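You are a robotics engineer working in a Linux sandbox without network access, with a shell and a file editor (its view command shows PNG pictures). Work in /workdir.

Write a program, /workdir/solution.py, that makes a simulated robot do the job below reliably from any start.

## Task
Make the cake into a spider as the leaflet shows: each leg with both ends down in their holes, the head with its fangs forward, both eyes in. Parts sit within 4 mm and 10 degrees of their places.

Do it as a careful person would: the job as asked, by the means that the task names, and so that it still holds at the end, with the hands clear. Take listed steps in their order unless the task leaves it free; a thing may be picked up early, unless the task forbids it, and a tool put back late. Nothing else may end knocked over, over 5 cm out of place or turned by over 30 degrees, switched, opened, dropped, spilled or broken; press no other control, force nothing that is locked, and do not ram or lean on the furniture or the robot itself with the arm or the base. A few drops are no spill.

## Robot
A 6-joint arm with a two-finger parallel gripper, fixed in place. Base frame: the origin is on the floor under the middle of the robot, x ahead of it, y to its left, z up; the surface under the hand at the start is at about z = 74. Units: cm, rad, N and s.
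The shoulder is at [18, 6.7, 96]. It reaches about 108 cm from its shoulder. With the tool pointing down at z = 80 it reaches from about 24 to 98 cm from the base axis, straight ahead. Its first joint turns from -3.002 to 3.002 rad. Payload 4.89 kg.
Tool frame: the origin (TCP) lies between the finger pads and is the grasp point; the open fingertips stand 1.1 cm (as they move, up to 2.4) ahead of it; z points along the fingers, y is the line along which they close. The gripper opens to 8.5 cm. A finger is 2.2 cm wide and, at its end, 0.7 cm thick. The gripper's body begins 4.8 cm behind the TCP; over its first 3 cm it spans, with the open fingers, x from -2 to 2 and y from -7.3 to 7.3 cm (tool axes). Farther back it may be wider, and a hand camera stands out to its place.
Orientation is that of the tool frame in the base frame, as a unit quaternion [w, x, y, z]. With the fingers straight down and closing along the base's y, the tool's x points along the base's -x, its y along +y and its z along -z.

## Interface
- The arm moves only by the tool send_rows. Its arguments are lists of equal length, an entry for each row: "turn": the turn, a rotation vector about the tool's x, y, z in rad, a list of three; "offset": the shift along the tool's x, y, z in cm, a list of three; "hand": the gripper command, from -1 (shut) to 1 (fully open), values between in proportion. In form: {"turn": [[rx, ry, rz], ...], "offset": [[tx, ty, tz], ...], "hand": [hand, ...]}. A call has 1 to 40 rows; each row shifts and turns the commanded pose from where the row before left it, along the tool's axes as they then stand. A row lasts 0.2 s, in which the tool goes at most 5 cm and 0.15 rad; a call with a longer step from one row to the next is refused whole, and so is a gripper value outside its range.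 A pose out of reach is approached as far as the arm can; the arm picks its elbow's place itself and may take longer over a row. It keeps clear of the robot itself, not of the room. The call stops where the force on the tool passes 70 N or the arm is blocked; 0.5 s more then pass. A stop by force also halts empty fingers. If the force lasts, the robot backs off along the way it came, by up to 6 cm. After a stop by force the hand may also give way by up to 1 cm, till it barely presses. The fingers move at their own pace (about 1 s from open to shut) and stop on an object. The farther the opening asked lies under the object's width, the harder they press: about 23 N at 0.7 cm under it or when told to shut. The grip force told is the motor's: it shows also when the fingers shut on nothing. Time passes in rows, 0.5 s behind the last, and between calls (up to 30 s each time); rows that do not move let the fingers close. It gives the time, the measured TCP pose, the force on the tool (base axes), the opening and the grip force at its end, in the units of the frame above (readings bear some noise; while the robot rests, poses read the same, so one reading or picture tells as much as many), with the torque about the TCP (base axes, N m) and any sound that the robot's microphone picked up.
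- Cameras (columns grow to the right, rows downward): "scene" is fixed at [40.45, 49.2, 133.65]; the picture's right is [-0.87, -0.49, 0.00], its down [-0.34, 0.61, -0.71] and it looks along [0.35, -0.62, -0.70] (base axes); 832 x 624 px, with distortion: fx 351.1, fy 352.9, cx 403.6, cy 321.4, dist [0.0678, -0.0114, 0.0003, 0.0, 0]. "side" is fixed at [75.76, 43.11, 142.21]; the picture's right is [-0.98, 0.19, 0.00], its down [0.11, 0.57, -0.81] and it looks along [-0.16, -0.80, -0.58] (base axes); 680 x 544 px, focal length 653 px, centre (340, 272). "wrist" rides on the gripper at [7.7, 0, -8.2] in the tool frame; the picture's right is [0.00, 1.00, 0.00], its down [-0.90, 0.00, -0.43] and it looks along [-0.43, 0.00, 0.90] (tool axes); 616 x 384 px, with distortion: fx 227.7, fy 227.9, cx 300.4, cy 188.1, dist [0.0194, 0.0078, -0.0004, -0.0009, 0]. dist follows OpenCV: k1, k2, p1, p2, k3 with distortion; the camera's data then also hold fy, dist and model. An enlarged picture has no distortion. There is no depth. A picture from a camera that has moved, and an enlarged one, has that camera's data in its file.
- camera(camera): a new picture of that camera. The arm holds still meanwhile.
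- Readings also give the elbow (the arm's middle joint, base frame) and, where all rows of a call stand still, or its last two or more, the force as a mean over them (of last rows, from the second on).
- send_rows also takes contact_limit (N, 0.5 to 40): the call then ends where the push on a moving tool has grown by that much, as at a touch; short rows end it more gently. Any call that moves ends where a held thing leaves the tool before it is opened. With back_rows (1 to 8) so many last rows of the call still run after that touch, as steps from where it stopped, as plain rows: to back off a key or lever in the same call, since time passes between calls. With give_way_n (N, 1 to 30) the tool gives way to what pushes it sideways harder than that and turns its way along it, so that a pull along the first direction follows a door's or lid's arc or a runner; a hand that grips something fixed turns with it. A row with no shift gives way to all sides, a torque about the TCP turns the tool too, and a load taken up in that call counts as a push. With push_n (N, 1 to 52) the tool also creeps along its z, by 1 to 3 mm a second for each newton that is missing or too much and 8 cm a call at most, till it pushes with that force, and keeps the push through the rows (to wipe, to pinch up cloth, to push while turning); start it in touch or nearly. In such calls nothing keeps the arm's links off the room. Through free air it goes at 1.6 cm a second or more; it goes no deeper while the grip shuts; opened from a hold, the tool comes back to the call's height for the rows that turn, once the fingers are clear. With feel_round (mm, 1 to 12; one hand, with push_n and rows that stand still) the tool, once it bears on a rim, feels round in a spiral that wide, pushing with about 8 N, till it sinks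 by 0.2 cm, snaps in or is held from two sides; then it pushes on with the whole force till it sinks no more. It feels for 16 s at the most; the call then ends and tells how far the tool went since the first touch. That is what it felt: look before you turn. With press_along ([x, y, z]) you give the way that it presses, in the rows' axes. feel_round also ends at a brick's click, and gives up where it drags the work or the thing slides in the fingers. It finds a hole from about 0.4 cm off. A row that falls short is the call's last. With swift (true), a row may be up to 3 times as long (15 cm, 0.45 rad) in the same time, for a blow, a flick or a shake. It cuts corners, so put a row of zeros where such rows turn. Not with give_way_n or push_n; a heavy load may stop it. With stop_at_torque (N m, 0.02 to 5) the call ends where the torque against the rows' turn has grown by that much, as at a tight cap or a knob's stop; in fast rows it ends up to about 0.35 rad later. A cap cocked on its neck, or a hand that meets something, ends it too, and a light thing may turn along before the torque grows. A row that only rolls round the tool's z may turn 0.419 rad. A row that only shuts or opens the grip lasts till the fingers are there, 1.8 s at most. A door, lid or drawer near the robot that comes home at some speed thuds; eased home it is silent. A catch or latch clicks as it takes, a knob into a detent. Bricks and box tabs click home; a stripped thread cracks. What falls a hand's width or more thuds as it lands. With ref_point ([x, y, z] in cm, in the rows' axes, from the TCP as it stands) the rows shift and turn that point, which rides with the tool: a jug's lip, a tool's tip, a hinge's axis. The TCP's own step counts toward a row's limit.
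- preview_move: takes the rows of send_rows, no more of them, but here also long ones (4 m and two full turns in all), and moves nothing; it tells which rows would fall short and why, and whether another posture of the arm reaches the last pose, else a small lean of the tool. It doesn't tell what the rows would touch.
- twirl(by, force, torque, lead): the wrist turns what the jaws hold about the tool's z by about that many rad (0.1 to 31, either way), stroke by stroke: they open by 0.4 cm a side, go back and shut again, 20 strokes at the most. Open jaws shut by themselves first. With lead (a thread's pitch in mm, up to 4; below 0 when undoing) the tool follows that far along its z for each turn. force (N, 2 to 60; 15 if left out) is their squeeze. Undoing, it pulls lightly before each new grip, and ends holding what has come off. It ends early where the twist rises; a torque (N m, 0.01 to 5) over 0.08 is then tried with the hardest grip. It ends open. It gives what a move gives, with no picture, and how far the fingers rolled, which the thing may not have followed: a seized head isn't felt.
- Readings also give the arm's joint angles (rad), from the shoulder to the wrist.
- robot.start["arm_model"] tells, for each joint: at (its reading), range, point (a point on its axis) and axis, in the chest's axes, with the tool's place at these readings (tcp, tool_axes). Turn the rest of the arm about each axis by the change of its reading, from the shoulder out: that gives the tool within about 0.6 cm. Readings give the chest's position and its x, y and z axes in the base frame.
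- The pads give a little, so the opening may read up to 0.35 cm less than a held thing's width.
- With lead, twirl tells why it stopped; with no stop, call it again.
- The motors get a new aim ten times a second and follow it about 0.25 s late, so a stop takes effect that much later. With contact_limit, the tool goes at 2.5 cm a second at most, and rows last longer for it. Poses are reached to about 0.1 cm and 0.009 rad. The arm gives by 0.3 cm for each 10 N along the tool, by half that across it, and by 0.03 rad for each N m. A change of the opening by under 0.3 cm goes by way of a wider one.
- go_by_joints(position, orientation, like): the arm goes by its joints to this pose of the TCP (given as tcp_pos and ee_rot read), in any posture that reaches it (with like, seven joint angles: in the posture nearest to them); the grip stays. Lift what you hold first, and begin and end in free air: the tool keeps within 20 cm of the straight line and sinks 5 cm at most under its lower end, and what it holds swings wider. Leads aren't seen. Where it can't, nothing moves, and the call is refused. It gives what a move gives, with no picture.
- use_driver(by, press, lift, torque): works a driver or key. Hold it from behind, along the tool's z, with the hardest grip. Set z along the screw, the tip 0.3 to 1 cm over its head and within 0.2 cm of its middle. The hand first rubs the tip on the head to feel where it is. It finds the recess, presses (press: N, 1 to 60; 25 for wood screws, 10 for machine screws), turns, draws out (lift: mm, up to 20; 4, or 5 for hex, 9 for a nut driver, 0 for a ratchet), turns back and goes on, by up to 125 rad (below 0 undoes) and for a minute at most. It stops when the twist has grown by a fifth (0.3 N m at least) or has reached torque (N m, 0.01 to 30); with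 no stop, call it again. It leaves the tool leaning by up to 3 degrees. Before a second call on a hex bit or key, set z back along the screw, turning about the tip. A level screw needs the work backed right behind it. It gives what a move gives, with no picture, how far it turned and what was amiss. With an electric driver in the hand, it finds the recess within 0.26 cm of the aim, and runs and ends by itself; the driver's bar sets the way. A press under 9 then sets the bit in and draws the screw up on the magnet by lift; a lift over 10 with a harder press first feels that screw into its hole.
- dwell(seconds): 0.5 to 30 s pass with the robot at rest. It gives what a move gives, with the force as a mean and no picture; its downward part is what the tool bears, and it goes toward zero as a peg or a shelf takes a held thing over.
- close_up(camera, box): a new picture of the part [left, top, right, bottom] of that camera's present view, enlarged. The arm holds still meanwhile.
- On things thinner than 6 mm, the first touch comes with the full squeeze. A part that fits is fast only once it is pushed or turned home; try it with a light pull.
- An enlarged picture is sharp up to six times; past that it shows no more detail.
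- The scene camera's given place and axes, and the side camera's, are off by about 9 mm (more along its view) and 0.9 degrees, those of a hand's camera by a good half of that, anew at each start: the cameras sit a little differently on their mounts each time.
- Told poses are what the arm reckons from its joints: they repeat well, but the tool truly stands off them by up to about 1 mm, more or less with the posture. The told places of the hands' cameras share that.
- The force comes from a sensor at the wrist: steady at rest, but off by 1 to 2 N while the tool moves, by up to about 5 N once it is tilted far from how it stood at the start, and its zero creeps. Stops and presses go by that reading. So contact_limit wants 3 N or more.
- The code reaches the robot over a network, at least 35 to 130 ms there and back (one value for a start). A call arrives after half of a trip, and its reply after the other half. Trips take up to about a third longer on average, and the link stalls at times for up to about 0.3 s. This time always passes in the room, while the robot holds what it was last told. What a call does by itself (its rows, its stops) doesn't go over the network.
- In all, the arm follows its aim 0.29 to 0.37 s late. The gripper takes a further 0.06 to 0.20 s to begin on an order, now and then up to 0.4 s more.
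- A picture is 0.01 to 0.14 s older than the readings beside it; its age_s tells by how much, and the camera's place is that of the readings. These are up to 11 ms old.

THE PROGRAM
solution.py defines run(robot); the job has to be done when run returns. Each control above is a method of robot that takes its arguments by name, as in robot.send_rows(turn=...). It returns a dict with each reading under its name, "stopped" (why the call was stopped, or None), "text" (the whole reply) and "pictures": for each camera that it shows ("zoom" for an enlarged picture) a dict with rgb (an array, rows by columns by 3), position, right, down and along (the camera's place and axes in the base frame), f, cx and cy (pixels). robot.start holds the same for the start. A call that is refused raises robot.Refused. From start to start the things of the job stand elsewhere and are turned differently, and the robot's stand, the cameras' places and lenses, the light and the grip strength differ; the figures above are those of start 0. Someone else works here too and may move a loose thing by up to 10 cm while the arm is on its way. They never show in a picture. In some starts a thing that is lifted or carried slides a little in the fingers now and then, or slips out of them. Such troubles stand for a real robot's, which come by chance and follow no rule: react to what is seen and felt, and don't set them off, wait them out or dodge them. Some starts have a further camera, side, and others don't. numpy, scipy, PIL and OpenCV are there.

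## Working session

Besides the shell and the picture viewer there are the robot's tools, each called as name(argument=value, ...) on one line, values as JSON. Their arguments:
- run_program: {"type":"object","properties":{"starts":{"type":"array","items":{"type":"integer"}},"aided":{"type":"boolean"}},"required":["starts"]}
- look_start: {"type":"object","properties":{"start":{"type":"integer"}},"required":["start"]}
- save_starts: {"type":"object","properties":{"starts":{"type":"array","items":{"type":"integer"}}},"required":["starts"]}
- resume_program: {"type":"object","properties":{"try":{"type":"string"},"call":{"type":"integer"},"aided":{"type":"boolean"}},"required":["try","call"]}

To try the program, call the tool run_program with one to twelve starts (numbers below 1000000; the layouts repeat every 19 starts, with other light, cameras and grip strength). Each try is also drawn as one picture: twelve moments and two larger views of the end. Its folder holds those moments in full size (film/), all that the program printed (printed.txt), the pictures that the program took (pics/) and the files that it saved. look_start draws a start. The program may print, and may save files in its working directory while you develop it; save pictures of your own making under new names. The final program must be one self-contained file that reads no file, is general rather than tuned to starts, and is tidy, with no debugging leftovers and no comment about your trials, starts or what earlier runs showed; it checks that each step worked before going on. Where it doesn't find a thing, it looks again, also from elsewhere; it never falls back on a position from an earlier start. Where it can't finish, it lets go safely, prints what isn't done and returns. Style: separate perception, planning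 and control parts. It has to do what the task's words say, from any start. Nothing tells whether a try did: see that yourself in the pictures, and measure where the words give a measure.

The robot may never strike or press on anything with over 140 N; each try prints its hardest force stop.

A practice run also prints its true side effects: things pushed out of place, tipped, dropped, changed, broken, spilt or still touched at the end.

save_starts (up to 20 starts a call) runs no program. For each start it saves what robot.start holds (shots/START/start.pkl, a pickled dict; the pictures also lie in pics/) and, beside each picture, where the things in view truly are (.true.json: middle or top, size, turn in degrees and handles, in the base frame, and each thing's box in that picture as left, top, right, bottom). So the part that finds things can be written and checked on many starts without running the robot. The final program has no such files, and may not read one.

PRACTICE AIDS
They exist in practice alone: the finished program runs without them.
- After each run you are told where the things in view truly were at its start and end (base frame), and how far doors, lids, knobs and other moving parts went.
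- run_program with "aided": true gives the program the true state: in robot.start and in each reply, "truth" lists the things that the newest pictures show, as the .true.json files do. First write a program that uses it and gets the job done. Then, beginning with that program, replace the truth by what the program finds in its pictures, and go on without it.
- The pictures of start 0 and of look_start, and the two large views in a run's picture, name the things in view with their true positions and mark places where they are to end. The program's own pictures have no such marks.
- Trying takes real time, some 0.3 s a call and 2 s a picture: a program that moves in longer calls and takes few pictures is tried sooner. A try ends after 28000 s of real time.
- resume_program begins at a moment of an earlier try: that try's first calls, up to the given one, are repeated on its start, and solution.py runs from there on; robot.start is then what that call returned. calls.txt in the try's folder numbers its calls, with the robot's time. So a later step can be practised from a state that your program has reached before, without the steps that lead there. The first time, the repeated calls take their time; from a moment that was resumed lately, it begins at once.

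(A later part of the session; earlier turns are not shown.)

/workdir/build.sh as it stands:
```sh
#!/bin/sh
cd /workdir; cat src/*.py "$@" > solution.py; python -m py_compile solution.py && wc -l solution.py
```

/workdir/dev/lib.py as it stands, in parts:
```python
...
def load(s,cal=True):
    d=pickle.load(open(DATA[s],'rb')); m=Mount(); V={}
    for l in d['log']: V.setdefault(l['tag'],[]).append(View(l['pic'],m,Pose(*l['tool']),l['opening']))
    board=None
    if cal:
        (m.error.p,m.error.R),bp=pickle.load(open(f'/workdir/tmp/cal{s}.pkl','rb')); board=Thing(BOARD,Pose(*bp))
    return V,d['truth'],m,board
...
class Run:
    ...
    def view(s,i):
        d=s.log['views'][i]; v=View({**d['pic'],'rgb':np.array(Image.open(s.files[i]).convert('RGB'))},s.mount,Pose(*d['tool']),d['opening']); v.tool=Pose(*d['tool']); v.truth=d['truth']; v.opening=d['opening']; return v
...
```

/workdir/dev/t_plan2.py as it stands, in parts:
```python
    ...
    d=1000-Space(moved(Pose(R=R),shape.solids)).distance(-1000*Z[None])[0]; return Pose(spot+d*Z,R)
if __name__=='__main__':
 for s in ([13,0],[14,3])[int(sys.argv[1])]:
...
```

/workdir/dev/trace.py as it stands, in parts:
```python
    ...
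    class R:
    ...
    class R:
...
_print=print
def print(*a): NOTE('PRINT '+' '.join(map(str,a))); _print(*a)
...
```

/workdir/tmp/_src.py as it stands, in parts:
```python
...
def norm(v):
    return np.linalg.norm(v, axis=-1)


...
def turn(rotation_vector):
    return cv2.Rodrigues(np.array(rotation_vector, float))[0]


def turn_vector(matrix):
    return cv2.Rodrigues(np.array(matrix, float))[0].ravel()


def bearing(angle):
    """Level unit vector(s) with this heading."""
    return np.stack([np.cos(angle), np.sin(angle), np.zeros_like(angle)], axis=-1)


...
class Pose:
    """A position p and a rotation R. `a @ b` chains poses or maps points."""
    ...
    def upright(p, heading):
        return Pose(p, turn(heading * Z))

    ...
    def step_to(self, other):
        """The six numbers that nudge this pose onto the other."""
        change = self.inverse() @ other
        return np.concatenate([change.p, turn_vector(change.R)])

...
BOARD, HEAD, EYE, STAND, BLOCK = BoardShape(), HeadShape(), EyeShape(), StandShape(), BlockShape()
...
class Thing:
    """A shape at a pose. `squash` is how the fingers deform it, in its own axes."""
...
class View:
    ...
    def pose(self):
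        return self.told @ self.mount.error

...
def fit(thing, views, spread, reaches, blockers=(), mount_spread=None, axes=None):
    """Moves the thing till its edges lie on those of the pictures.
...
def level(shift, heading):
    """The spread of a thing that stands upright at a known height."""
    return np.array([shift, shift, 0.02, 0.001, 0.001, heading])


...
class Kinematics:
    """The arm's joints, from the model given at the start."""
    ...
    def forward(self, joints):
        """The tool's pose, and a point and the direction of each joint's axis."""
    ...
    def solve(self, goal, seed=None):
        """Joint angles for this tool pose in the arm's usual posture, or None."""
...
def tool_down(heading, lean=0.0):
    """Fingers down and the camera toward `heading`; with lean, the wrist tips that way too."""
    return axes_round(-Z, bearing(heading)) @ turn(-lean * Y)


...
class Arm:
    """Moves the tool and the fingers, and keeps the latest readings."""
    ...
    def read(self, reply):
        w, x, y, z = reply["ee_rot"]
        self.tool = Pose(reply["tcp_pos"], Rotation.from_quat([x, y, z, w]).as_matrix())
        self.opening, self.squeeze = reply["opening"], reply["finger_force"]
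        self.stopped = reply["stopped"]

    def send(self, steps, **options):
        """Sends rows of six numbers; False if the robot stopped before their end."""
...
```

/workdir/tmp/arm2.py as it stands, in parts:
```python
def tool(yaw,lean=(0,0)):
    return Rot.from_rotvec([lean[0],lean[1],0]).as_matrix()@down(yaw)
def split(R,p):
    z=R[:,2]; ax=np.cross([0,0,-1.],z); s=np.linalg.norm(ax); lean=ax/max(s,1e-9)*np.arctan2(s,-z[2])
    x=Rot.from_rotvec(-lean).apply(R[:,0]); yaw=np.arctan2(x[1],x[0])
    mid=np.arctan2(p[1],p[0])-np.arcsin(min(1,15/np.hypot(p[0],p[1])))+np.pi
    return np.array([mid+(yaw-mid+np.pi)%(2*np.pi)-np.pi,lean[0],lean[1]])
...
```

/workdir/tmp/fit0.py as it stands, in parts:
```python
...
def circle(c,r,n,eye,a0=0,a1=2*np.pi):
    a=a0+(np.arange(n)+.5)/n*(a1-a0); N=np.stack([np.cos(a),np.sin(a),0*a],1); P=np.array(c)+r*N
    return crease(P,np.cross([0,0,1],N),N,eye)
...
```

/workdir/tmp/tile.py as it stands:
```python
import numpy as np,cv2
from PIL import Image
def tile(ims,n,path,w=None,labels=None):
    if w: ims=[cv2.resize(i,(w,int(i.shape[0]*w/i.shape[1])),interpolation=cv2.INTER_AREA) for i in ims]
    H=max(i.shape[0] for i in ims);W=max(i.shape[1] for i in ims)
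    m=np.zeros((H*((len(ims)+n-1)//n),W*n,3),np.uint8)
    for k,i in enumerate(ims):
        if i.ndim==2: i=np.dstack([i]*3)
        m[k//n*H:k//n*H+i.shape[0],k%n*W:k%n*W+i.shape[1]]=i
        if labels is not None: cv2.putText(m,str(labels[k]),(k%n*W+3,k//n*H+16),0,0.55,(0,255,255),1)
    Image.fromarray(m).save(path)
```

```bash
cd /workdir && python dev/brief.py '027_start*' | grep -v -E "^[A-Z]+ t[0-9]+ c[0-9]+ L[0-9]+: F[0-9.]+( h[7-9][0-9]| h100)+ OK$" | grep -v -E "^  (inspect.* t0|end|PRINT The spider|survey 8 legs)" | cut -c1-330 | awk '!s[$0]++'; cat runs/027_start35/trace.txt; cat runs/027_start35/calls.txt | cut -c1-200
```

```text
##### 027_start11
FLLL t273 c155 L26: F0.78 h74 h92 h91 h82(v51 -0.0,-0.1,0.3 r0,-1,-0) OK
RRLL t313 c178 L26: F0.36 h90 h92 h92 h92(v56 0.0,0.0,0.6 r-0,-1,0) NO[0.03 0.01 0.51] h90 h85 OK
FRLL t365 c207 L26: F0.24 F0.78 h89 h89 h96 h88 OK
H t446 c251 L0: F0.94 h93 h87 h87 SLIP h91 NO[-0.11 -0.06 0.96] h91 stop h66 OK
  inspect: eye [ 43.57 -52.8   75.07] t98
LE t556 c301 L0: c0(v87 0.0,0.0,0.0)
  PRINT left eye: the eye is no longer where it was
  survey 0 legs; eye [ 43.6 -52.8 75. ] t100; eye [ 28.9 -73.1 75.1] t97 stand=True
  inspect: eye [ 43.56 -52.8   75.06] t98
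  inspect: eye [ 28.9  -73.06  75.05] t96
  NOTE bare v106 [ 20. -61.  74.] True
SE t660 c345 L17: F0.62 h86 h90
  inspect: eye [ 20.6  -61.45  75.01] t96
LE t738 c370 L34:
  PRINT left eye: the arm fell short
  PRINT While freeing the hand: the arm fell short
  survey 0 legs; eye [ 28.9 -73.1 75.1] t97; eye [ 20.6 -61.5 75. ] t97 stand=True
  inspect: eye [ 20.59 -61.44  75.  ] t96
LE t800 c403 L34:
  survey 0 legs; eye [ 20.6 -61.5 75. ] t96; eye [ 28.9 -73.1 75.1] t97 stand=True
  inspect: eye [ 20.61 -61.43  75.01] t96
LE t861 c436 L34:
  survey 0 legs; eye [ 20.6 -61.5 75. ] t96; eye [ 28.9 -73.1 75.1] t96 stand=True
  inspect: eye [ 20.6  -61.43  75.05] t96
LE t922 c469 L34:
  inspect: eye [ 20.61 -61.44  74.99] t97
RE t985 c502 L34:
  PRINT right eye: the arm fell short
  survey 0 legs; eye [ 20.6 -61.4 75. ] t97; eye [ 28.9 -73.1 75. ] t97 stand=True
  inspect: eye [ 20.6  -61.44  74.99] t96
RE t1046 c535 L34:
  survey 0 legs; eye [ 20.6 -61.5 75. ] t96; eye [ 28.9 -73. 75.1] t98 stand=True
  inspect: eye [ 20.6  -61.43  75.04] t96
RE t1108 c568 L34:
  survey 0 legs; eye [ 20.6 -61.5 75. ] t97; eye [ 28.9 -73.1 75.1] t97 stand=True
  inspect: eye [ 20.61 -61.45  75.03] t96
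RE t1169 c601 L34:
RE t1229 c634 L34:
  PRINT Not done: left eye, right eye
##### 027_start2
FLLL t282 c153 L26: F0.58 h91 h86 h89 h84(v50 0.0,-0.0,0.6 r0,-1,0) NO[-0.1 0.04 0.54] h83 h70(v52 0.0,-0.0,0.8 r-0,-1,0) NO[ 0.03 -0.1 0.73] h67 h95(v54 -0.0,-0.0,0.9 r-0,-3,0) NO[0.07 0.06 0.83] h89(v55 -0.0,-0.0,0.0 r-0,3,1) h89 h83(v57 0.0,-0.0,0.8 r-0,-1,0) NO[0.01 0.03 0.68] h83 h88(v59 -0.0,-0.0,1.3 r-0,-5,-0) NO[0.06 0.0
  PRINT front left long leg: the front left long leg does not go in
  survey 2 legs; long leg [ 38.2 -44.9 86.1] t6; head [ 37.2 -63.2 76.8] t0; eye [ 26.7 -35. 76.1] t0; eye [ 49.6 -50.6 76.1] t0 stand=True
  inspect: long leg [ 38.18 -44.92  86.08] t6
RRLL t504 c268 L26: F0.16 F0.58 h94 h86 h90 h91 OK
LE t708 c370 L0: F1.26 h85 h88 h88 h88 OKd0.3
RE t782 c400 L0: F0.44 h85 h100 h95 h90(v123 0.0,0.0,0.2 r-0,0,0) OKd0.3
##### 027_start30
RLLL t237 c131 L26: F0.16 F0.70 h90 h96 h97 h85 OK
  inspect: eye [ 43.58 -52.82  75.11] t99
LE t538 c284 L0: F1.10 h85 h88 h88 stop h89(v86 -0.0,-0.0,0.2 r-0,-0,0) OKd0.3
  inspect: eye [ 43.58 -52.83  75.11] t98
  NOTE bare v90 [ 23. -64.  74.] True
SE t614 c316 L17: F0.28 h80 h85
  inspect: eye [ 22.5  -63.44  75.11] t95
RE t693 c341 L46: F0.54 h90 h46(v99 0.0,0.0,0.0 r0,0,0) h53(v100 0.0,0.0,0.0 r0,0,0) h38(v101 0.0,0.0,0.0 r0,0,0) OKd0.6
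##### 027_start33
RRLL t318 c175 L26: F0.34 h95 h76 h92(v54 -0.0,-0.1,-0.1 r-0,6,0) h99 h92 OK
  inspect: head [ 20.96 -53.17  77.47] t1
H t437 c235 L0: F1.14 h93 h88 h89 SLIP h88 NO[-0.07 0. 0.86] h87 stop h80 OK
LE t521 c278 L0: F0.44 h86 h84 h86 h86 OKd0.3
RE t599 c308 L0: F0.72 h84 h85 h73 h89 OKd0.3
##### 027_start34
RLSL t56 c36 L26: F0.58 h93 h87 h88 h81(v22 -0.0,-0.0,0.2 r0,0,0) OK
RLLL t239 c131 L17: F0.40 h93 h97 h96 h90(v45 -0.0,-0.0,0.2 r-0,-1,-0) OK
RE t585 c298 L0: F1.04 h88 h90 h88 h97(v90 -0.0,0.0,0.2 r0,0,0) OKd0.3
##### 027_start35
  PRINT Nothing is done: the cake is not to be seen
##### 027_start36
RLSL t56 c36 L26: F0.50 h91 h88 h91 h81(v22 -0.0,0.0,0.4 r-0,-0,-0) OK
RRSL t139 c81 L26: F0.38 h93 h76 h89 h68(v32 -0.0,-0.0,0.8 r0,-2,-0) NO[0.01 0.02 0.78] h93(v33 0.0,-0.0,-0.6 r0,2,0) h88 h74 OK
FRLL t364 c207 L26: F0.32 h94 h87 h86 h85(v63 -0.0,0.0,0.2 r-0,-0,-0) OK
  PRINT head: no head where it was seen
  survey 0 legs; head [ 31.5 -70.4 76.2] t45; eye [ 36.2 -47.6 75.9] t0; eye [ 20.7 -59.1 75.9] t0 stand=True
  inspect: head [ 31.54 -70.36  76.29] t44
LE t586 c313 L0: F1.10 h81 h83 h81 stop h89 OKd0.3
RE t663 c343 L0: F0.84 h84 h91 h95 h69 OKd0.3
##### 027_start37
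RLLL t242 c131 L26: F0.36 h90 h66 h100(v44 -0.0,0.1,-0.0 r0,4,0) h100 h92 OK
RRLL t324 c177 L26: F0.20 F0.86 h93 h92 h97 h96 OK
  inspect: head [ 36.03 -33.4   76.41] t46
H t449 c243 L23: F1.24 h85 h56(v71 0.0,0.0,0.0 r0,0,0) h85(v72 -0.1,0.0,-0.6 r-1,-1,1) h89 SLIP h89 NO[-0.04 -0.05 0.98] h89 w67(v75 0.0,0.0,-0.0) stop h84(v76 -0.1,0.1,-0.2 r-2,-1,-0) OK
LE t545 c288 L0: F0.68 h86 h95 h95 h86(v87 -0.0,0.0,0.2 r0,-0,0) OKd0.3
RE t624 c318 L0: F0.50 h78 h100 h100 stop h94 OKd0.3
##### 027_start38
RRSL t142 c81 L26: F0.30 h93 h83 h90 h91(v32 -0.0,0.0,0.2 r-0,-0,0) OK
  inspect: head [ 46.58 -43.39  76.43] t45
H t419 c232 L23: F0.98 h73 h75 h92 SLIP h58(v71 -0.0,-0.0,0.3 r5,6,-1) NO[0.01 0.01 0.21] h63 stop h60 OK
LE t522 c276 L0: F0.72 h88 h95 h97 h91(v84 -0.1,-0.0,0.2 r0,-0,0) OKd0.3
RE t599 c306 L0: F0.64 h79 h95 h90 h94(v92 0.0,-0.0,0.2 r0,0,0) OKd0.3
##### 027_start39
RLLL t246 c131 L26: F0.22 F0.92 h91 h85 h97 h90 OK
LE t534 c278 L0: F1.12 h97 h100 h95 h94 OKd0.3
RE t616 c308 L0: F0.64 h93 h85 h87 h86(v91 0.0,-0.0,0.2 r0,0,0) OKd0.3
##### 027_start40
RLLL t242 c131 L26: F0.56 h82 h88 h98(v44 0.0,0.1,-0.0 r0,4,0) h97 h82(v46 -0.0,-0.0,0.2 r-0,-1,-0) OK
H t437 c234 L0: F1.52 h89 h78 h89 SLIP h86 OK
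LE t510 c270 L0: F0.86 h82 h83 h86 h83(v83 -0.0,-0.0,0.2 r0,0,0) OKd0.3
RE t585 c300 L0: F0.38 h80 h100 h100 h94 OKd0.3
##### 027_start41
FLLL t278 c155 L26: F0.22 F0.76 h91 h85 h89 h85 OK
H t439 c243 L0: SLIP SLIP F2.44 h97 h94 w64(v71 0.0,-0.0,0.0) h96 SLIP h100 OK
LE t518 c279 L0: F0.46 h93 h88 h90 h97(v84 -0.0,0.0,0.2 r0,0,0) OKd0.3
RE t595 c309 L0: F0.46 h93 h93 h90 h94 OKd0.3
  fit find_board cake board v0 q=0.31 d=[-0.29  0.62  0.01] r=[ 0.   0.  -0.4]
  fit find_board cake board v1 q=0.31 d=[0.14 0.51 0.  ] r=[-0.   0.   1.8]
  fit find_board cake board v2 q=0.32 d=[-0.53  1.13  0.01] r=[ 0.   0.  -0.5]
  fit find_board cake board v3 q=0.36 d=[-0.1   0.5   0.01] r=[-0.   0.   0.4]
  fit find_board cake board v4 q=0.12 d=[ 0.46 -1.1   0.  ] r=[-0.   0.  -0.1]
PRINT Nothing is done: the cake is not to be seen
end t=20.6 cpu=1
1 4.9 s send_rows
2 4.9 s close_up
3 7.2 s send_rows
4 7.2 s close_up
5 10.6 s send_rows
6 10.7 s close_up
7 15.1 s send_rows
8 15.1 s close_up
9 20.6 s send_rows
10 20.6 s close_up
```

```bash
cd /workdir && ls runs/027_start35/pics; python - <<'E'
exec(open('dev/lib.py').read())
fs=sorted(glob.glob('runs/027_start35/pics/*.png'))
tile([np.array(Image.open(f).convert('RGB')) for f in fs],3,'tmp/a.png',w=520)
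E
```

```text
000_scene.json
000_scene.png
000_side.json
000_side.png
000_wrist.json
000_wrist.png
002_zoom.json
002_zoom.png
005_zoom.json
005_zoom.png
007_zoom.json
007_zoom.png
010_zoom.json
010_zoom.png
013_zoom.json
013_zoom.png
```

View /workdir/tmp/a.png

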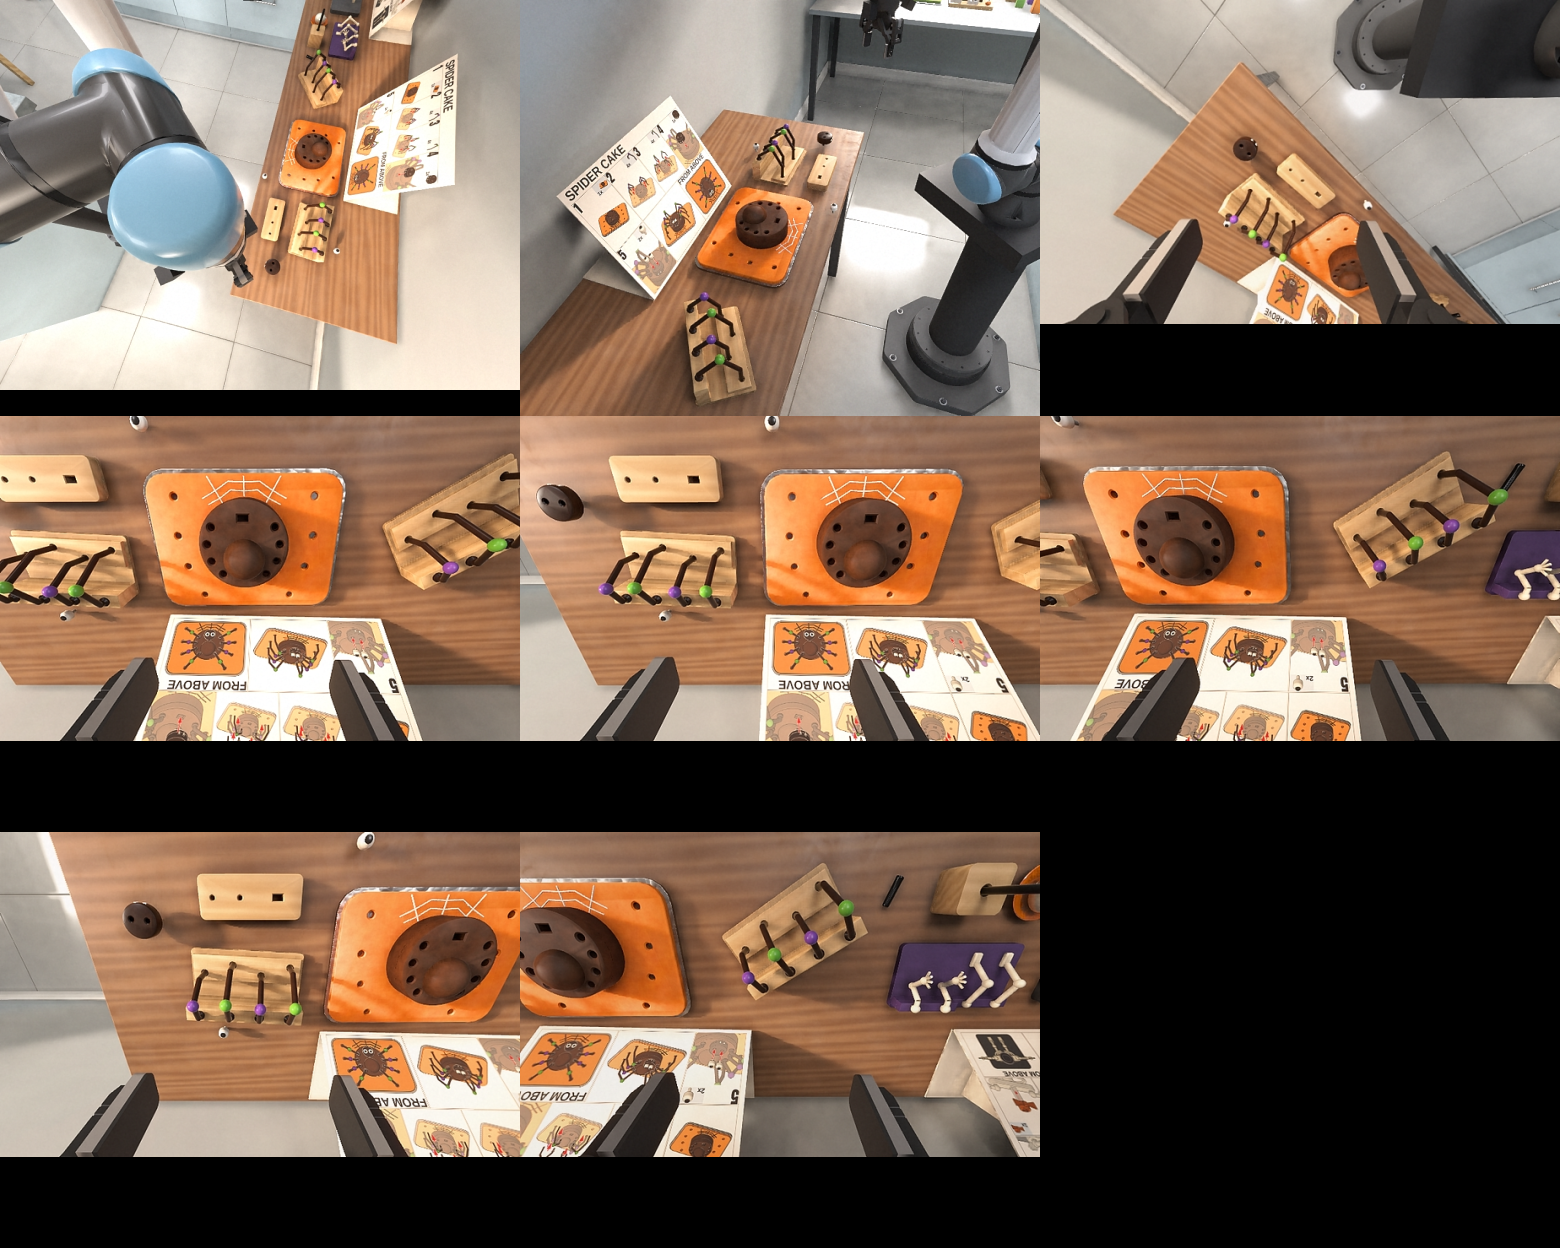

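```bash
cd /workdir && cat > dev/t_first.py <<'E'
exec(open('/workdir/dev/lib.py').read())
for d in sorted(glob.glob('runs/02[57]_start*')):
    r=Run(d.split('/')[-1]); err=r.mount.error; r.mount.error=Pose(); v=r.view(0); p=Pose(*r.fits[0]['prior'])
    b=Thing(BOARD,p); q0=fit(b,[v],level(2,.1),(1.5,.8,.5,.3))
    b=Thing(BOARD,p); q1=fit(b,[v],[2,2,1,.02,.02,.1],(1.5,.8,.5,.3,.2))
    w=Thing(BOARD,p@Pose.upright(-2.4*X,np.pi)); q2=fit(w,[v],[2,2,1,.02,.02,.1],(1.5,.8,.5,.3,.2))
    print(d[5:],'%.2f %.2f wrong %.2f'%(q0,q1,q2),'z %.2f tilt %.1f'%(b.pose.p[2],np.degrees(b.pose.tilt)),'mount',np.round(err.p,2),np.round(np.degrees(turn_vector(err.R)),1),[round(f['q'],2) for f in r.fits if f['who']=='begin'])
E
python dev/t_first.py
```

```text
025_start19 0.96 0.95 wrong 0.33 z 80.25 tilt 0.5 mount [-0.52  0.79  0.46] [-0.   0.4 -0. ] [np.float64(0.94)]
025_start22 0.99 1.00 wrong 0.32 z 80.48 tilt 0.5 mount [-0.78  0.18  0.38] [-0.1  0.5  0.1] [np.float64(0.99)]
025_start23 0.98 0.98 wrong 0.31 z 80.43 tilt 0.4 mount [ 0.34 -0.08  0.2 ] [ 0.1 -0.5  0.2] [np.float64(0.98)]
025_start25 0.84 0.97 wrong 0.31 z 80.56 tilt 0.3 mount [ 0.28 -0.55  0.05] [ 0.2 -0.1 -0.3] [np.float64(0.97)]
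025_start26 0.72 0.95 wrong 0.34 z 79.66 tilt 0.1 mount [-0.02  0.32 -0.35] [ 0.1 -0.3  0.3] [np.float64(0.94)]
025_start27 1.00 0.99 wrong 0.34 z 80.28 tilt 0.2 mount [-0.57  0.45  0.43] [-0.3  0.3 -0.7] [np.float64(0.98)]
025_start29 0.49 1.00 wrong 0.31 z 80.95 tilt 1.1 mount [0.1  0.06 0.74] [0.7 0.1 0.4] [np.float64(0.98)]
025_start30 0.98 0.99 wrong 0.34 z 80.14 tilt 0.5 mount [-0.06  0.21  0.04] [-0.3 -0.3 -0.2] [np.float64(0.98)]
025_start31 0.86 0.98 wrong 0.32 z 80.57 tilt 0.3 mount [-0.38  0.02  0.44] [ 0.1 -0.2  0.1] [np.float64(0.98)]
025_start32 0.90 1.00 wrong 0.31 z 80.59 tilt 0.4 mount [-0.08  0.24  0.56] [ 0.   0.4 -0.1] [np.float64(0.99)]
027_start11 0.38 1.00 wrong 0.33 z 81.05 tilt 0.4 mount [0.08 0.5  1.21] [ 0.2 -0.   0. ] [np.float64(0.98)]
027_start2 0.99 0.99 wrong 0.32 z 80.20 tilt 0.3 mount [ 0.15 -0.33 -0.26] [ 0.1 -0.1  0. ] [np.float64(0.98)]
027_start30 0.99 0.99 wrong 0.33 z 80.14 tilt 0.5 mount [-0.04  0.22  0.03] [-0.3 -0.3 -0.2] [np.float64(0.99)]
027_start33 0.96 0.97 wrong 0.25 z 80.25 tilt 0.6 mount [ 0.65 -0.03 -0.  ] [ 0.3 -0.5  0. ] [np.float64(0.98)]
027_start34 0.99 0.99 wrong 0.34 z 80.35 tilt 0.3 mount [-0.01 -0.47 -0.03] [ 0.1 -0.1 -0.1] [np.float64(0.98)]
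027_start35 0.31 0.91 wrong 0.32 z 81.64 tilt 0.3 mount [ 0. -0.  0.] [0. 0. 0.] []
027_start36 0.60 0.98 wrong 0.29 z 79.54 tilt 0.7 mount [ 0.06 -0.3  -0.66] [-0.3 -0.8  0. ] [np.float64(0.98)]
027_start37 1.00 1.00 wrong 0.34 z 80.20 tilt 0.2 mount [-0.35  0.44  0.19] [-0.   0.  -0.2] [np.float64(0.98)]
027_start38 0.94 0.99 wrong 0.34 z 79.96 tilt 0.4 mount [ 0.35  0.27 -0.12] [-0.1  0.7 -0.3] [np.float64(0.98)]
027_start39 0.95 1.00 wrong 0.32 z 79.92 tilt 0.6 mount [ 0.15  0.37 -0.01] [-0.8 -0.1 -0.1] [np.float64(0.98)]
027_start40 0.87 0.93 wrong 0.35 z 80.50 tilt 0.2 mount [-0.24  0.41  0.62] [0.1 0.1 0.1] [np.float64(0.94)]
027_start41 0.31 0.99 wrong 0.34 z 78.63 tilt 0.7 mount [-0.   -0.3  -1.81] [ 0.2 -0.5 -0.6] [np.float64(0.99)]
```

```bash
cd /workdir && grep -n -A14 "^== left eye t=738" runs/027_start11/trace.txt | cut -c1-220; sed -n 366,376p runs/027_start11/calls.txt; python - <<'E'
exec(open('dev/lib.py').read())
r=Run('027_start11')
for s in r.log['sends']:
    if 730<s['t']<760: print(s)
E
```

```text
241:== left eye t=738.2 call=370 from [ 20.6 -61.4  75. ] lean=34
242-  opening 2.90 -> 2.93 sq=0.1 f=[-0.7, -0.8, 0.9]
243-PRINT left eye: the arm fell short
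244-PRINT While freeing the hand: the arm fell short
245-  fit spot_stand topper stand v113 q=1.00 d=[0.01 0.2  0.  ] r=[ 0.   0.  -0.1]
246-survey: eye [ 28.9 -73.1  75.1] t97; eye [ 20.6 -61.5  75. ] t97 stand=True
247-  fit inspect eye v125 q=1.00 d=[0.03 0.03 0.  ] r=[-0.   1.2 -0.1]
248-inspect: eye [ 20.59 -61.44  75.  ] t96
249-== left eye t=800.5 call=403 from [ 20.6 -61.4  75. ] lean=34
250-  opening 2.90 -> 2.93 sq=0.1 f=[-0.6, -0.4, 0.8]
251-PRINT left eye: the arm fell short
252-PRINT While freeing the hand: the arm fell short
253-  fit spot_stand topper stand v128 q=1.00 d=[0.02 0.19 0.02] r=[ 0.   0.  -0.1]
254-survey: eye [ 20.6 -61.5  75. ] t96; eye [ 28.9 -73.1  75.1] t97 stand=True
255-  fit inspect eye v140 q=1.00 d=[-0.03  0.03 -0.  ] r=[0.3 0.2 0.5]
366 728.1 s send_rows
367 728.2 s close_up
368 736.9 s send_rows
369 738.2 s send_rows
370 738.3 s close_up
371 743.5 s send_rows
372 744.4 s send_rows
373 751.8 s send_rows
374 751.8 s close_up
375 753.9 s send_rows
376 754.0 s close_up
{'t': 736.9, 'tcp': [22.49, -60.47, 91.78], 'f': [-0.2, -0.8, 0.6], 'stopped': None, 'opening': 2.93, 'squeeze': 0.1, 'text': ''}
{'t': 738.2, 'tcp': [22.49, -60.47, 91.77], 'f': [-0.7, -0.8, 0.9], 'stopped': None, 'opening': 2.93, 'squeeze': 0.1, 'text': ''}
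{'t': 743.5, 'tcp': [16.95, -59.66, 90.35], 'f': [0.3, -1.1, 0.0], 'stopped': None, 'opening': 2.93, 'squeeze': 0.1, 'text': ''}
{'t': 744.4, 'tcp': [16.85, -59.69, 90.43], 'f': [1.3, -1.0, -0.6], 'stopped': None, 'opening': 2.93, 'squeeze': 0.0, 'text': ''}
{'t': 751.8, 'tcp': [90.11, -5.37, 103.15], 'f': [-0.8, -0.1, 0.8], 'stopped': None, 'opening': 2.93, 'squeeze': 0.1, 'text': ''}
{'t': 753.9, 'tcp': [75.84, -2.37, 102.96], 'f': [0.0, -0.8, 0.7], 'stopped': None, 'opening': 2.93, 'squeeze': 0.1, 'text': ''}
{'t': 756.3, 'tcp': [80.07, -17.88, 103.03], 'f': [0.2, 0.1, 0.8], 'stopped': None, 'opening': 2.93, 'squeeze': 0.0, 'text': ''}
{'t': 758.9, 'tcp': [61.03, -15.83, 103.0], 'f': [0.4, -0.9, 0.5], 'stopped': None, 'opening': 2.93, 'squeeze': 0.1, 'text': ''}
```

```bash
cd /workdir && cat dev/mkres.py dev/resume.py; python - <<'E'
exec(open('dev/lib.py').read())
r=Run('027_start11')
st=pickle.load(open('shots/11/start.pkl','rb')); K=Kinematics(st); print(st['arm_model']); print(K.low,K.high)
for i in (110,111,112): print(i,r.log['views'][i]['who'],r.log['views'][i]['call'],np.round(r.log['views'][i]['tool'][0],1))
E
```

```text
"""python dev/mkres.py START RUN 'lambda label: ...'"""
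exec(open('/workdir/dev/lib.py').read())
r=Run(sys.argv[2]); T=[]
for i in groups(r,'survey',12)[0]:
    for t in r.log['views'][i]['truth']:
        if t['centre'] not in [o['centre'] for o in T]: T.append(t)
f=[f for f in r.fits if f['who']=='begin'][-1]
B=[((l.pose@Pose(l.shape.hip)).p.tolist(),l.pose.R.tolist()) for l in true_legs(T)]
open('/workdir/tmp/res.py','w').write(f'\nSTART={sys.argv[1]}; DONE={sys.argv[3]}; BLOCKS={B}; MOUNT={[x.tolist() for x in f["mount"]]}; BPOSE={[x.tolist() for x in f["pose"]]}\n'); print(len(B))
os.system('/workdir/build.sh dev/trace.py tmp/res.py dev/resume.py '+' '.join(sys.argv[4:]))

# ---- dev: go on from a resumed moment
RES=dict(start=START,done=DONE)
_lookout_init=Lookout.__init__
def _li(self,robot,arm):
    _lookout_init(self,robot,arm); arm.send(arm.REST); arm.move(arm.tool.shifted(3*Z))
Lookout.__init__=_li
def _begin(self):
    self.camera.mount.error=Pose(*MOUNT); self.scene=Scene(Thing(BOARD,Pose(*BPOSE))); return self.scene
Lookout.begin=_begin
_work=Job.work
def work(self):
    sc=self.scene
    for seat in sc.seats:
        if RES['done'](seat.label): sc.fitted[seat.label]=Thing(seat.shape,sc.place(seat))
    sc.blocks=[Thing(BLOCK,Pose(p,R)) for p,R in BLOCKS]
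    if sc.fitted: self.lookout.review()
    _work(self)
Job.work=work
_run2=run
def run(robot):
    class P:
        start=pickle.load(open(f"/workdir/shots/{RES['start']}/start.pkl",'rb'))
        def __getattr__(s,k): return getattr(robot,k)
    _run2(P())
{'at': [-0.23824, 0.00192, 0.0, 1.8024, 1.80397, 1.57062, -0.23736], 'range': [[-2.96706, 2.96706], [-1.65806, 1.95477], [0.0, 0.0], [0.03491, 2.86234], [-1.15192, 4.76475], [-2.96706, 2.96706], [-3.05433, 3.05433]], 'point': [[6.0, 0.0, 0.0], [9.26, 13.41, 0.0], [9.26, 13.41, 0.0], [6.25, 0.66, 42.5], [43.3, -8.34, 33.43], [46.3, 4.0, 33.43], [56.02, 1.64, 23.43]], 'axis': [[0.0, 0.0, 1.0], [0.236, 0.9717, 0.0], [0.0, 0.0, 0.0], [0.236, 0.9717, 0.0], [-0.236, -0.9717, 0.0], [-0.9717, 0.236, 0.0002], [-0.0002, 0.0002, -1.0]], 'slides': [False, False, False, False, False, False, False], 'tcp': [56.01, 1.64, 9.22], 'tool_axes': [[-1.0, 0.001, 0.0002], [0.001, 1.0, 0.0002], [-0.0002, 0.0002, -1.0]]}
[-2.927 -1.618  0.4   -1.112  0.3   -3.014] [2.927 1.915 2.822 4.725 2.927 3.014]
110 inspect 365 [ 18.9 -59.9  91.8]
111 inspect 367 [ 19.4 -63.5  91.8]
112 inspect 370 [ 22.5 -60.5  91.8]
```

```bash
cd /workdir && cat > tmp/dbg.py <<'E'

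def move(self,*goals,stride=4.5):
    steps=[step for start,goal in zip((self.tool,*goals),goals) for step in self.rows(start,goal,stride)]
    rows=np.array(steps[:40]); t0=self.tool
    pv=self.robot.preview_move(offset=rows[:,:3].tolist(),turn=rows[:,3:].tolist(),hand=[0.0]*len(rows))
    if not TR.get('once'): TR['once']=1; _print('PREVIEW OK',{k:v for k,v in pv.items() if k!='pictures'})
    self.send(steps+self.REST)
    if norm(self.tool.p-goals[-1].p)>2:
        _print('PREVIEW',{k:v for k,v in pv.items() if k!='pictures'})
        for g in (t0,*goals,self.tool): _print(np.round(g.p,1),np.round(g.R[:,0],2),np.round(g.R[:,2],2),np.round(self.kinematics.solve(g),2))
        _print(self.robot.dwell(seconds=.5)['text'])
        raise SystemExit
Arm.move=move
E
python dev/mkres.py 11 027_start11 'lambda l:"eye" not in l' tmp/dbg.py
```

```text
1849 solution.py
8
```

resume_program(try="027_start11", call=370, aided=true)

```text
start 11: the program ran to its end; ended at 823 s after 62 calls; force stops 0; side effects: none; picture: runs/028_start11/film.png
truly, at the start (base frame, cm): long chocolate leg middle [86.9, -8.4, 80.2], turned 111.0 degrees; short chocolate leg middle [82.7, -10.9, 79.6], turned 111.0 degrees; long chocolate leg middle [78.0, -11.8, 80.2], turned 111.0 degrees; short chocolate leg middle [73.8, -14.3, 79.6], turned 111.0 degrees; long chocolate leg middle [49.4, -57.0, 80.2], turned 141.0 degrees; short chocolate leg middle [47.0, -61.3, 79.6], turned 141.0 degrees; long chocolate leg middle [43.4, -64.5, 80.2], turned 141.0 degrees; short chocolate leg middle [40.9, -68.7, 79.6], turned 141.0 degrees; chocolate spider head middle [20.3, -60.9, 75.9], turned -107.0 degrees; sugar eye middle [38.0, -74.2, 75.5], turned -146.0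 degrees; sugar eye middle [43.9, -53.1, 75.0], turned 43.0 degrees; drying block middle [80.0, -10.5, 77.1], turned -159.0 degrees
truly, at the end (base frame, cm): long chocolate leg middle [62.1, -27.5, 80.2], turned 78.0 degrees; short chocolate leg middle [65.4, -30.0, 79.6], turned 49.0 degrees; long chocolate leg middle [68.8, -37.1, 80.2], turned -6.0 degrees; short chocolate leg middle [67.6, -33.2, 79.6], turned 20.0 degrees; long chocolate leg middle [61.2, -44.8, 80.2], turned -83.0 degrees; short chocolate leg middle [57.2, -43.5, 79.6], turned -112.0 degrees; long chocolate leg middle [51.5, -38.0, 80.2], turned -167.0 degrees; short chocolate leg middle [54.0, -41.3, 79.6], turned -139.0 degrees; chocolate spider head middle [57.2, -33.2, 80.6], turned -140.0 degrees; sugar eye middle [28.5, -73.1, 75.0], turned -85.0 degrees; sugar eye middle [21.0, -61.6, 74.9], turned 59.0 degrees; topper stand middle [35.7, -47.9, 75.1], turned -108.0 degrees; drying block middle [44.5, -62.3, 77.1], turned -129.0 degrees
78.0, 'tilt': 0, 'foot_top_z': [74.8, 85.6]}, {'name': 'short chocolate leg', 'centre': [65.4, -30.0, 79.6], 'size': [7.1, 1.7, 9.6], 'yaw': 49.0, 'tilt': 0, 'foot_top_z': [74.8, 84.5]}, {'name': 'long chocolate leg', 'centre': [68.8, -37.1, 80.2], 'size': [8.7, 1.7, 10.7], 'yaw': -6.0, 'tilt': 0, 'foot_top_z': [74.8, 85.6]}, {'name': 'short chocolate leg', 'centre': [67.6, -33.2, 79.6], 'size': [7.1, 1.7, 9.6], 'yaw': 20.0, 'tilt': 1, 'foot_top_z': [74.8, 84.5]}, {'name': 'long chocolate leg', 'centre': [61.2, -44.8, 80.2], 'size': [8.7, 1.7, 10.7], 'yaw': -83.0, 'tilt': 0, 'foot_top_z': [74.8, 85.6]}, {'name': 'short chocolate leg', 'centre': [57.2, -43.5, 79.6], 'size': [7.1, 1.7, 9.6], 'yaw': -112.0, 'tilt': 1, 'foot_top_z': [74.8, 84.5]}, {'name':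 'long chocolate leg', 'centre': [51.5, -38.0, 80.2], 'size': [8.7, 1.7, 10.7], 'yaw': -167.0, 'tilt': 0, 'foot_top_z': [74.8, 85.6]}, {'name': 'short chocolate leg', 'centre': [54.0, -41.3, 79.6], 'size': [7.1, 1.7, 9.6], 'yaw': -139.0, 'tilt': 0, 'foot_top_z': [74.8, 84.5]}, {'name': 'chocolate spider head', 'centre': [57.2, -33.2, 80.6], 'size': [5.0, 5.0, 3.8], 'yaw': -140.0, 'tilt': 0, 'foot_top_z': [78.7, 82.5]}, {'name': 'sugar eye', 'centre': [28.5, -73.1, 75.0], 'size': [1.9, 1.9, 3.0], 'yaw': -85.0, 'tilt': 96, 'foot_top_z': [73.5, 76.4]}, {'name': 'sugar eye', 'centre': [21.0, -61.6, 74.9], 'size': [1.9, 1.9, 3.0], 'yaw': 59.0, 'tilt': 96, 'foot_top_z': [73.5, 76.4]}, {'name': 'topper stand', 'centre': [35.7, -47.9, 75.1], 'size': [15.0, 6.0, 2.3], 'yaw': -108.0, 'tilt': 0, 'foot_top_z': [74.0, 76.3]}, {'name': 'drying block', 'centre': [44.5, -62.3, 77.1], 'size': [19.0, 11.2, 6.2], 'yaw': -129.0, 'tilt': 0, 'foot_top_z': [74.0, 80.2]}]}
[ 22.6 -60.5  91.9] [0.9  0.44 0.  ] [ 0. -0. -1.] [-1.52  0.41  1.67  2.08  1.57  1.16]
[ 14.4 -59.3  89.6] [ 0.45 -0.16  0.88] [ 0.83 -0.29 -0.48] [-2.04  0.44  2.04  2.23  0.52  1.29]
[ 14.4 -59.3  79.5] [ 0.45 -0.16  0.88] [ 0.83 -0.29 -0.48] [-2.04  0.67  2.06  2.48  0.52  1.29]
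[ 16.9 -59.7  90.3] [ 0.74 -0.03  0.67] [ 0.67 -0.08 -0.74] [-1.9   0.4   1.87  2.09  0.85  1.24]
t: 823.3
tcp_pos: [16.93, -59.66, 90.32]
ee_rot: [0.034, 0.932, -0.027, 0.359]
ft_force: [0.6, -1.2, -0.1]
mean force: [0.56, -1.47, -0.2]
torque: [0.13, 0.07, 0.16]
opening: 2.83
finger_force: 0.0
joint angles: [-1.895, 0.398, 0.0, 1.869, 2.087, 0.852, 1.236]
elbow: [1.41, -15.81, 135.19]
chest position: [-0.0, 0.02, 96.01]
chest axes: [[1.0, 0.0, 0.0], [0.0, 1.0, 0.0], [0.0, 0.0, 1.0]]
```

```bash
cd /workdir && sed -e "s/'truth': .*//" runs/028_start11/printed.txt | cut -c1-1200
```

```text
PREVIEW OK {'stopped': None, 'text': 'every row is in reach', 'every row is in reach': '', 
PREVIEW {'stopped': None, 'text': "would fall short: row 10, 11, 12, 13, 14, 16, 17, 18, 19 (row 10: the arm would meet the robot's body; short by 0.4 cm and 0.07 rad; no clear posture reaches the last pose from here; it does with the tool turned by [0.122, -0.035, 0.227] rad about the base axes)", 'would fall short': "row 10, 11, 12, 13, 14, 16, 17, 18, 19 (row 10: the arm would meet the robot's body; short by 0.4 cm and 0.07 rad; no clear posture reaches the last pose from here; it does with the tool turned by [0.122, -0.035, 0.227] rad about the base axes)", 
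[ 22.6 -60.5  91.9] [0.9  0.44 0.  ] [ 0. -0. -1.] [-1.52  0.41  1.67  2.08  1.57  1.16]
[ 14.4 -59.3  89.6] [ 0.45 -0.16  0.88] [ 0.83 -0.29 -0.48] [-2.04  0.44  2.04  2.23  0.52  1.29]
[ 14.4 -59.3  79.5] [ 0.45 -0.16  0.88] [ 0.83 -0.29 -0.48] [-2.04  0.67  2.06  2.48  0.52  1.29]
[ 16.9 -59.7  90.3] [ 0.74 -0.03  0.67] [ 0.67 -0.08 -0.74] [-1.9   0.4   1.87  2.09  0.85  1.24]
t: 823.3
tcp_pos: [16.93, -59.66, 90.32]
ee_rot: [0.034, 0.932, -0.027, 0.359]
ft_force: [0.6, -1.2, -0.1]
mean force: [0.56, -1.47, -0.2]
torque: [0.13, 0.07, 0.16]
opening: 2.83
finger_force: 0.0
joint angles: [-1.895, 0.398, 0.0, 1.869, 2.087, 0.852, 1.236]
elbow: [1.41, -15.81, 135.19]
chest position: [-0.0, 0.02, 96.01]
chest axes: [[1.0, 0.0, 0.0], [0.0, 1.0, 0.0], [0.0, 0.0, 1.0]]
```

```bash
cd /workdir && cat > dev/x_self.py <<'E'

import pickle,re
def run(robot):
    arm=Arm(robot); K=arm.kinematics; rng=np.random.default_rng(int(arm.tool.p[0]*100)%1000); out=[]
    q0=K.solve(arm.tool)
    while len(out)<900:
        d=rng.uniform(33,98); a=np.arctan2(arm.tool.p[1],arm.tool.p[0])+rng.uniform(-.4,.4)
        R=turn(rng.uniform(.3,1.45)*bearing(rng.uniform(0,7)))@tool_down(rng.uniform(0,7))
        q=K.solve(Pose(d*bearing(a)+rng.uniform(75,100)*Z,R))
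        if q is None: continue
        Q=[q0+(q-q0)*s for s in np.linspace(0,1,41)]; P=[K.forward(x)[0] for x in Q]
        rows=np.array([u.step_to(v) for u,v in zip(P,P[1:])])
        try: t=robot.preview_move(offset=rows[:,:3].tolist(),turn=rows[:,3:].tolist(),hand=[-0.3]*40)['text']
        except robot.Refused as e: t='refused '+str(e)
        out.append((np.array(Q),t))
    pickle.dump((out,robot.start['arm_model'],robot.start['chest position'],robot.start['chest axes']),open('self.pkl','wb'))
E
./build.sh dev/x_self.py
```

```text
1743 solution.py
```

run_program(starts=[11,0], aided=true)

```text
start 11: the program ran to its end; ended at 62 s after 900 calls; force stops 0; side effects: none; picture: runs/029_start11/film.png
truly, at the start (base frame, cm): long chocolate leg middle [86.9, -8.4, 80.2], turned 111.0 degrees; short chocolate leg middle [82.7, -10.9, 79.6], turned 111.0 degrees; long chocolate leg middle [78.0, -11.8, 80.2], turned 111.0 degrees; short chocolate leg middle [73.8, -14.3, 79.6], turned 111.0 degrees; long chocolate leg middle [49.4, -57.0, 80.2], turned 141.0 degrees; short chocolate leg middle [47.0, -61.3, 79.6], turned 141.0 degrees; long chocolate leg middle [43.4, -64.5, 80.2], turned 141.0 degrees; short chocolate leg middle [40.9, -68.7, 79.6], turned 141.0 degrees; chocolate spider head middle [20.3, -60.9, 75.9], turned -107.0 degrees; sugar eye middle [38.0, -74.2, 75.5], turned -146.0 degrees; sugar eye middle [43.9, -53.1, 75.0], turned 43.0 degrees; drying block middle [80.0, -10.5, 77.1], turned -159.0 degrees
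truly, at the end (base frame, cm): long chocolate leg middle [86.9, -8.4, 80.2], turned 111.0 degrees; short chocolate leg middle [82.7, -10.9, 79.6], turned 111.0 degrees; long chocolate leg middle [78.0, -11.8, 80.2], turned 111.0 degrees; short chocolate leg middle [73.8, -14.3, 79.6], turned 111.0 degrees; long chocolate leg middle [49.4, -57.0, 80.2], turned 141.0 degrees; short chocolate leg middle [47.0, -61.3, 79.6], turned 141.0 degrees; long chocolate leg middle [43.4, -64.5, 80.2], turned 141.0 degrees; short chocolate leg middle [40.9, -68.7, 79.6], turned 141.0 degrees; chocolate spider head middle [20.3, -60.9, 75.9], turned -107.0 degrees; sugar eye middle [38.0, -74.2, 75.5], turned -146.0 degrees; sugar eye middle [43.9, -53.1, 75.0], turned 43.0 degrees; drying block middle [80.0, -10.5, 77.1], turned -159.0 degrees

start 0: the program ran to its end; ended at 50 s after 900 calls; force stops 0; side effects: none; picture: runs/029_start0/film.png
truly, at the start (base frame, cm): long chocolate leg middle [88.9, -7.5, 80.2], turned 105.0 degrees; short chocolate leg middle [84.5, -9.5, 79.6], turned 105.0 degrees; long chocolate leg middle [79.7, -10.0, 80.2], turned 105.0 degrees; short chocolate leg middle [75.3, -12.1, 79.6], turned 105.0 degrees; long chocolate leg middle [53.1, -53.2, 80.2], turned 133.0 degrees; short chocolate leg middle [50.1, -57.1, 79.6], turned 133.0 degrees; long chocolate leg middle [46.0, -59.7, 80.2], turned 133.0 degrees; short chocolate leg middle [43.0, -63.5, 79.6], turned 133.0 degrees; chocolate spider head middle [46.2, -43.6, 75.8], turned 17.0 degrees; sugar eye middle [33.3, -68.4, 75.5], turned 3.0 degrees; sugar eye middle [25.5, -51.4, 75.5], turned 155.0 degrees; topper stand middle [38.1, -48.7, 75.1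], turned -149.0 degrees; cake board middle [64.5, -33.3, 78.4], turned -135.0 degrees; drying block middle [47.5, -57.8, 77.1], turned -137.0 degrees
truly, at the end (base frame, cm): long chocolate leg middle [88.9, -7.5, 80.2], turned 105.0 degrees; short chocolate leg middle [84.5, -9.5, 79.6], turned 105.0 degrees; long chocolate leg middle [79.7, -10.0, 80.2], turned 105.0 degrees; short chocolate leg middle [75.3, -12.1, 79.6], turned 105.0 degrees; long chocolate leg middle [53.1, -53.2, 80.2], turned 133.0 degrees; short chocolate leg middle [50.1, -57.1, 79.6], turned 133.0 degrees; long chocolate leg middle [46.0, -59.7, 80.2], turned 133.0 degrees; short chocolate leg middle [43.0, -63.5, 79.6], turned 133.0 degrees; chocolate spider head middle [46.2, -43.6, 75.8], turned 17.0 degrees; sugar eye middle [33.3, -68.4, 75.5], turned 3.0 degrees; sugar eye middle [25.5, -51.4, 75.5], turned 155.0 degrees; topper stand middle [38.1, -48.7, 75.1], turned -149.0 degrees; cake board middle [64.5, -33.3, 78.4], turned -135.0 degrees; drying block middle [47.5, -57.8, 77.1], turned -137.0 degrees
```

```bash
cd /workdir && cat > dev/a_self.py <<'E'
exec(open('/workdir/dev/lib.py').read())
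import re,collections
import matplotlib; matplotlib.use('Agg'); import matplotlib.pyplot as plt
E
python -c "import matplotlib" ; cat > dev/a_self.py <<'E'
exec(open('/workdir/dev/lib.py').read())
import re,collections
BAD=[];FREE=[];why=collections.Counter()
for f in glob.glob('runs/029_start*/self.pkl'):
    out,am,cp,ca=pickle.load(open(f,'rb')); K=Kinematics({'arm_model':am,'chest position':cp,'chest axes':ca})
    for Q,t in out:
        m=re.search(r'\(row (\d+): ([^;]*)',t)
        why[m[2] if m else t[:60]]+=1
        if m: k=int(m[1]); BAD.append((K,Q[k],m[2])); FREE+=[(K,q) for q in Q[max(k-4,0):max(k-1,0)]]
        elif 'every' in t: FREE+=[(K,Q[40]),(K,Q[34])]
if __name__=='__main__':
    print(why)
    B=np.array([q for _,q,w in BAD]); F=np.array([q for _,q in FREE])
    ims=[]
    for i,j in ((3,4),(5,4),(2,3),(5,3),(2,4),(1,2)):
        im=np.full((400,500,3),255,np.uint8); lo,hi=F.min(0)-.2,F.max(0)+.2
        for A,c in ((F,(180,180,255)),(B,(255,0,0))):
            for q in A: cv2.circle(im,(int((q[i]-lo[i])/(hi[i]-lo[i])*500),int(400-(q[j]-lo[j])/(hi[j]-lo[j])*400)),2,c,-1)
        cv2.putText(im,f'x=q{i+1} [{lo[i]:.1f},{hi[i]:.1f}] y=q{j+1} [{lo[j]:.1f},{hi[j]:.1f}]',(5,15),0,.5,(0,0,0)); cv2.rectangle(im,(0,0),(499,399),(0,0,0)); ims.append(im)
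    tile(ims,3,'tmp/a.png')
E
python dev/a_self.py
```

```text
Counter({'every row is in reach': 1729, "the arm would meet the robot's body": 71})Traceback (most recent call last):
  File "<string>", line 1, in <module>
    import matplotlib
ModuleNotFoundError: No module named 'matplotlib'
```

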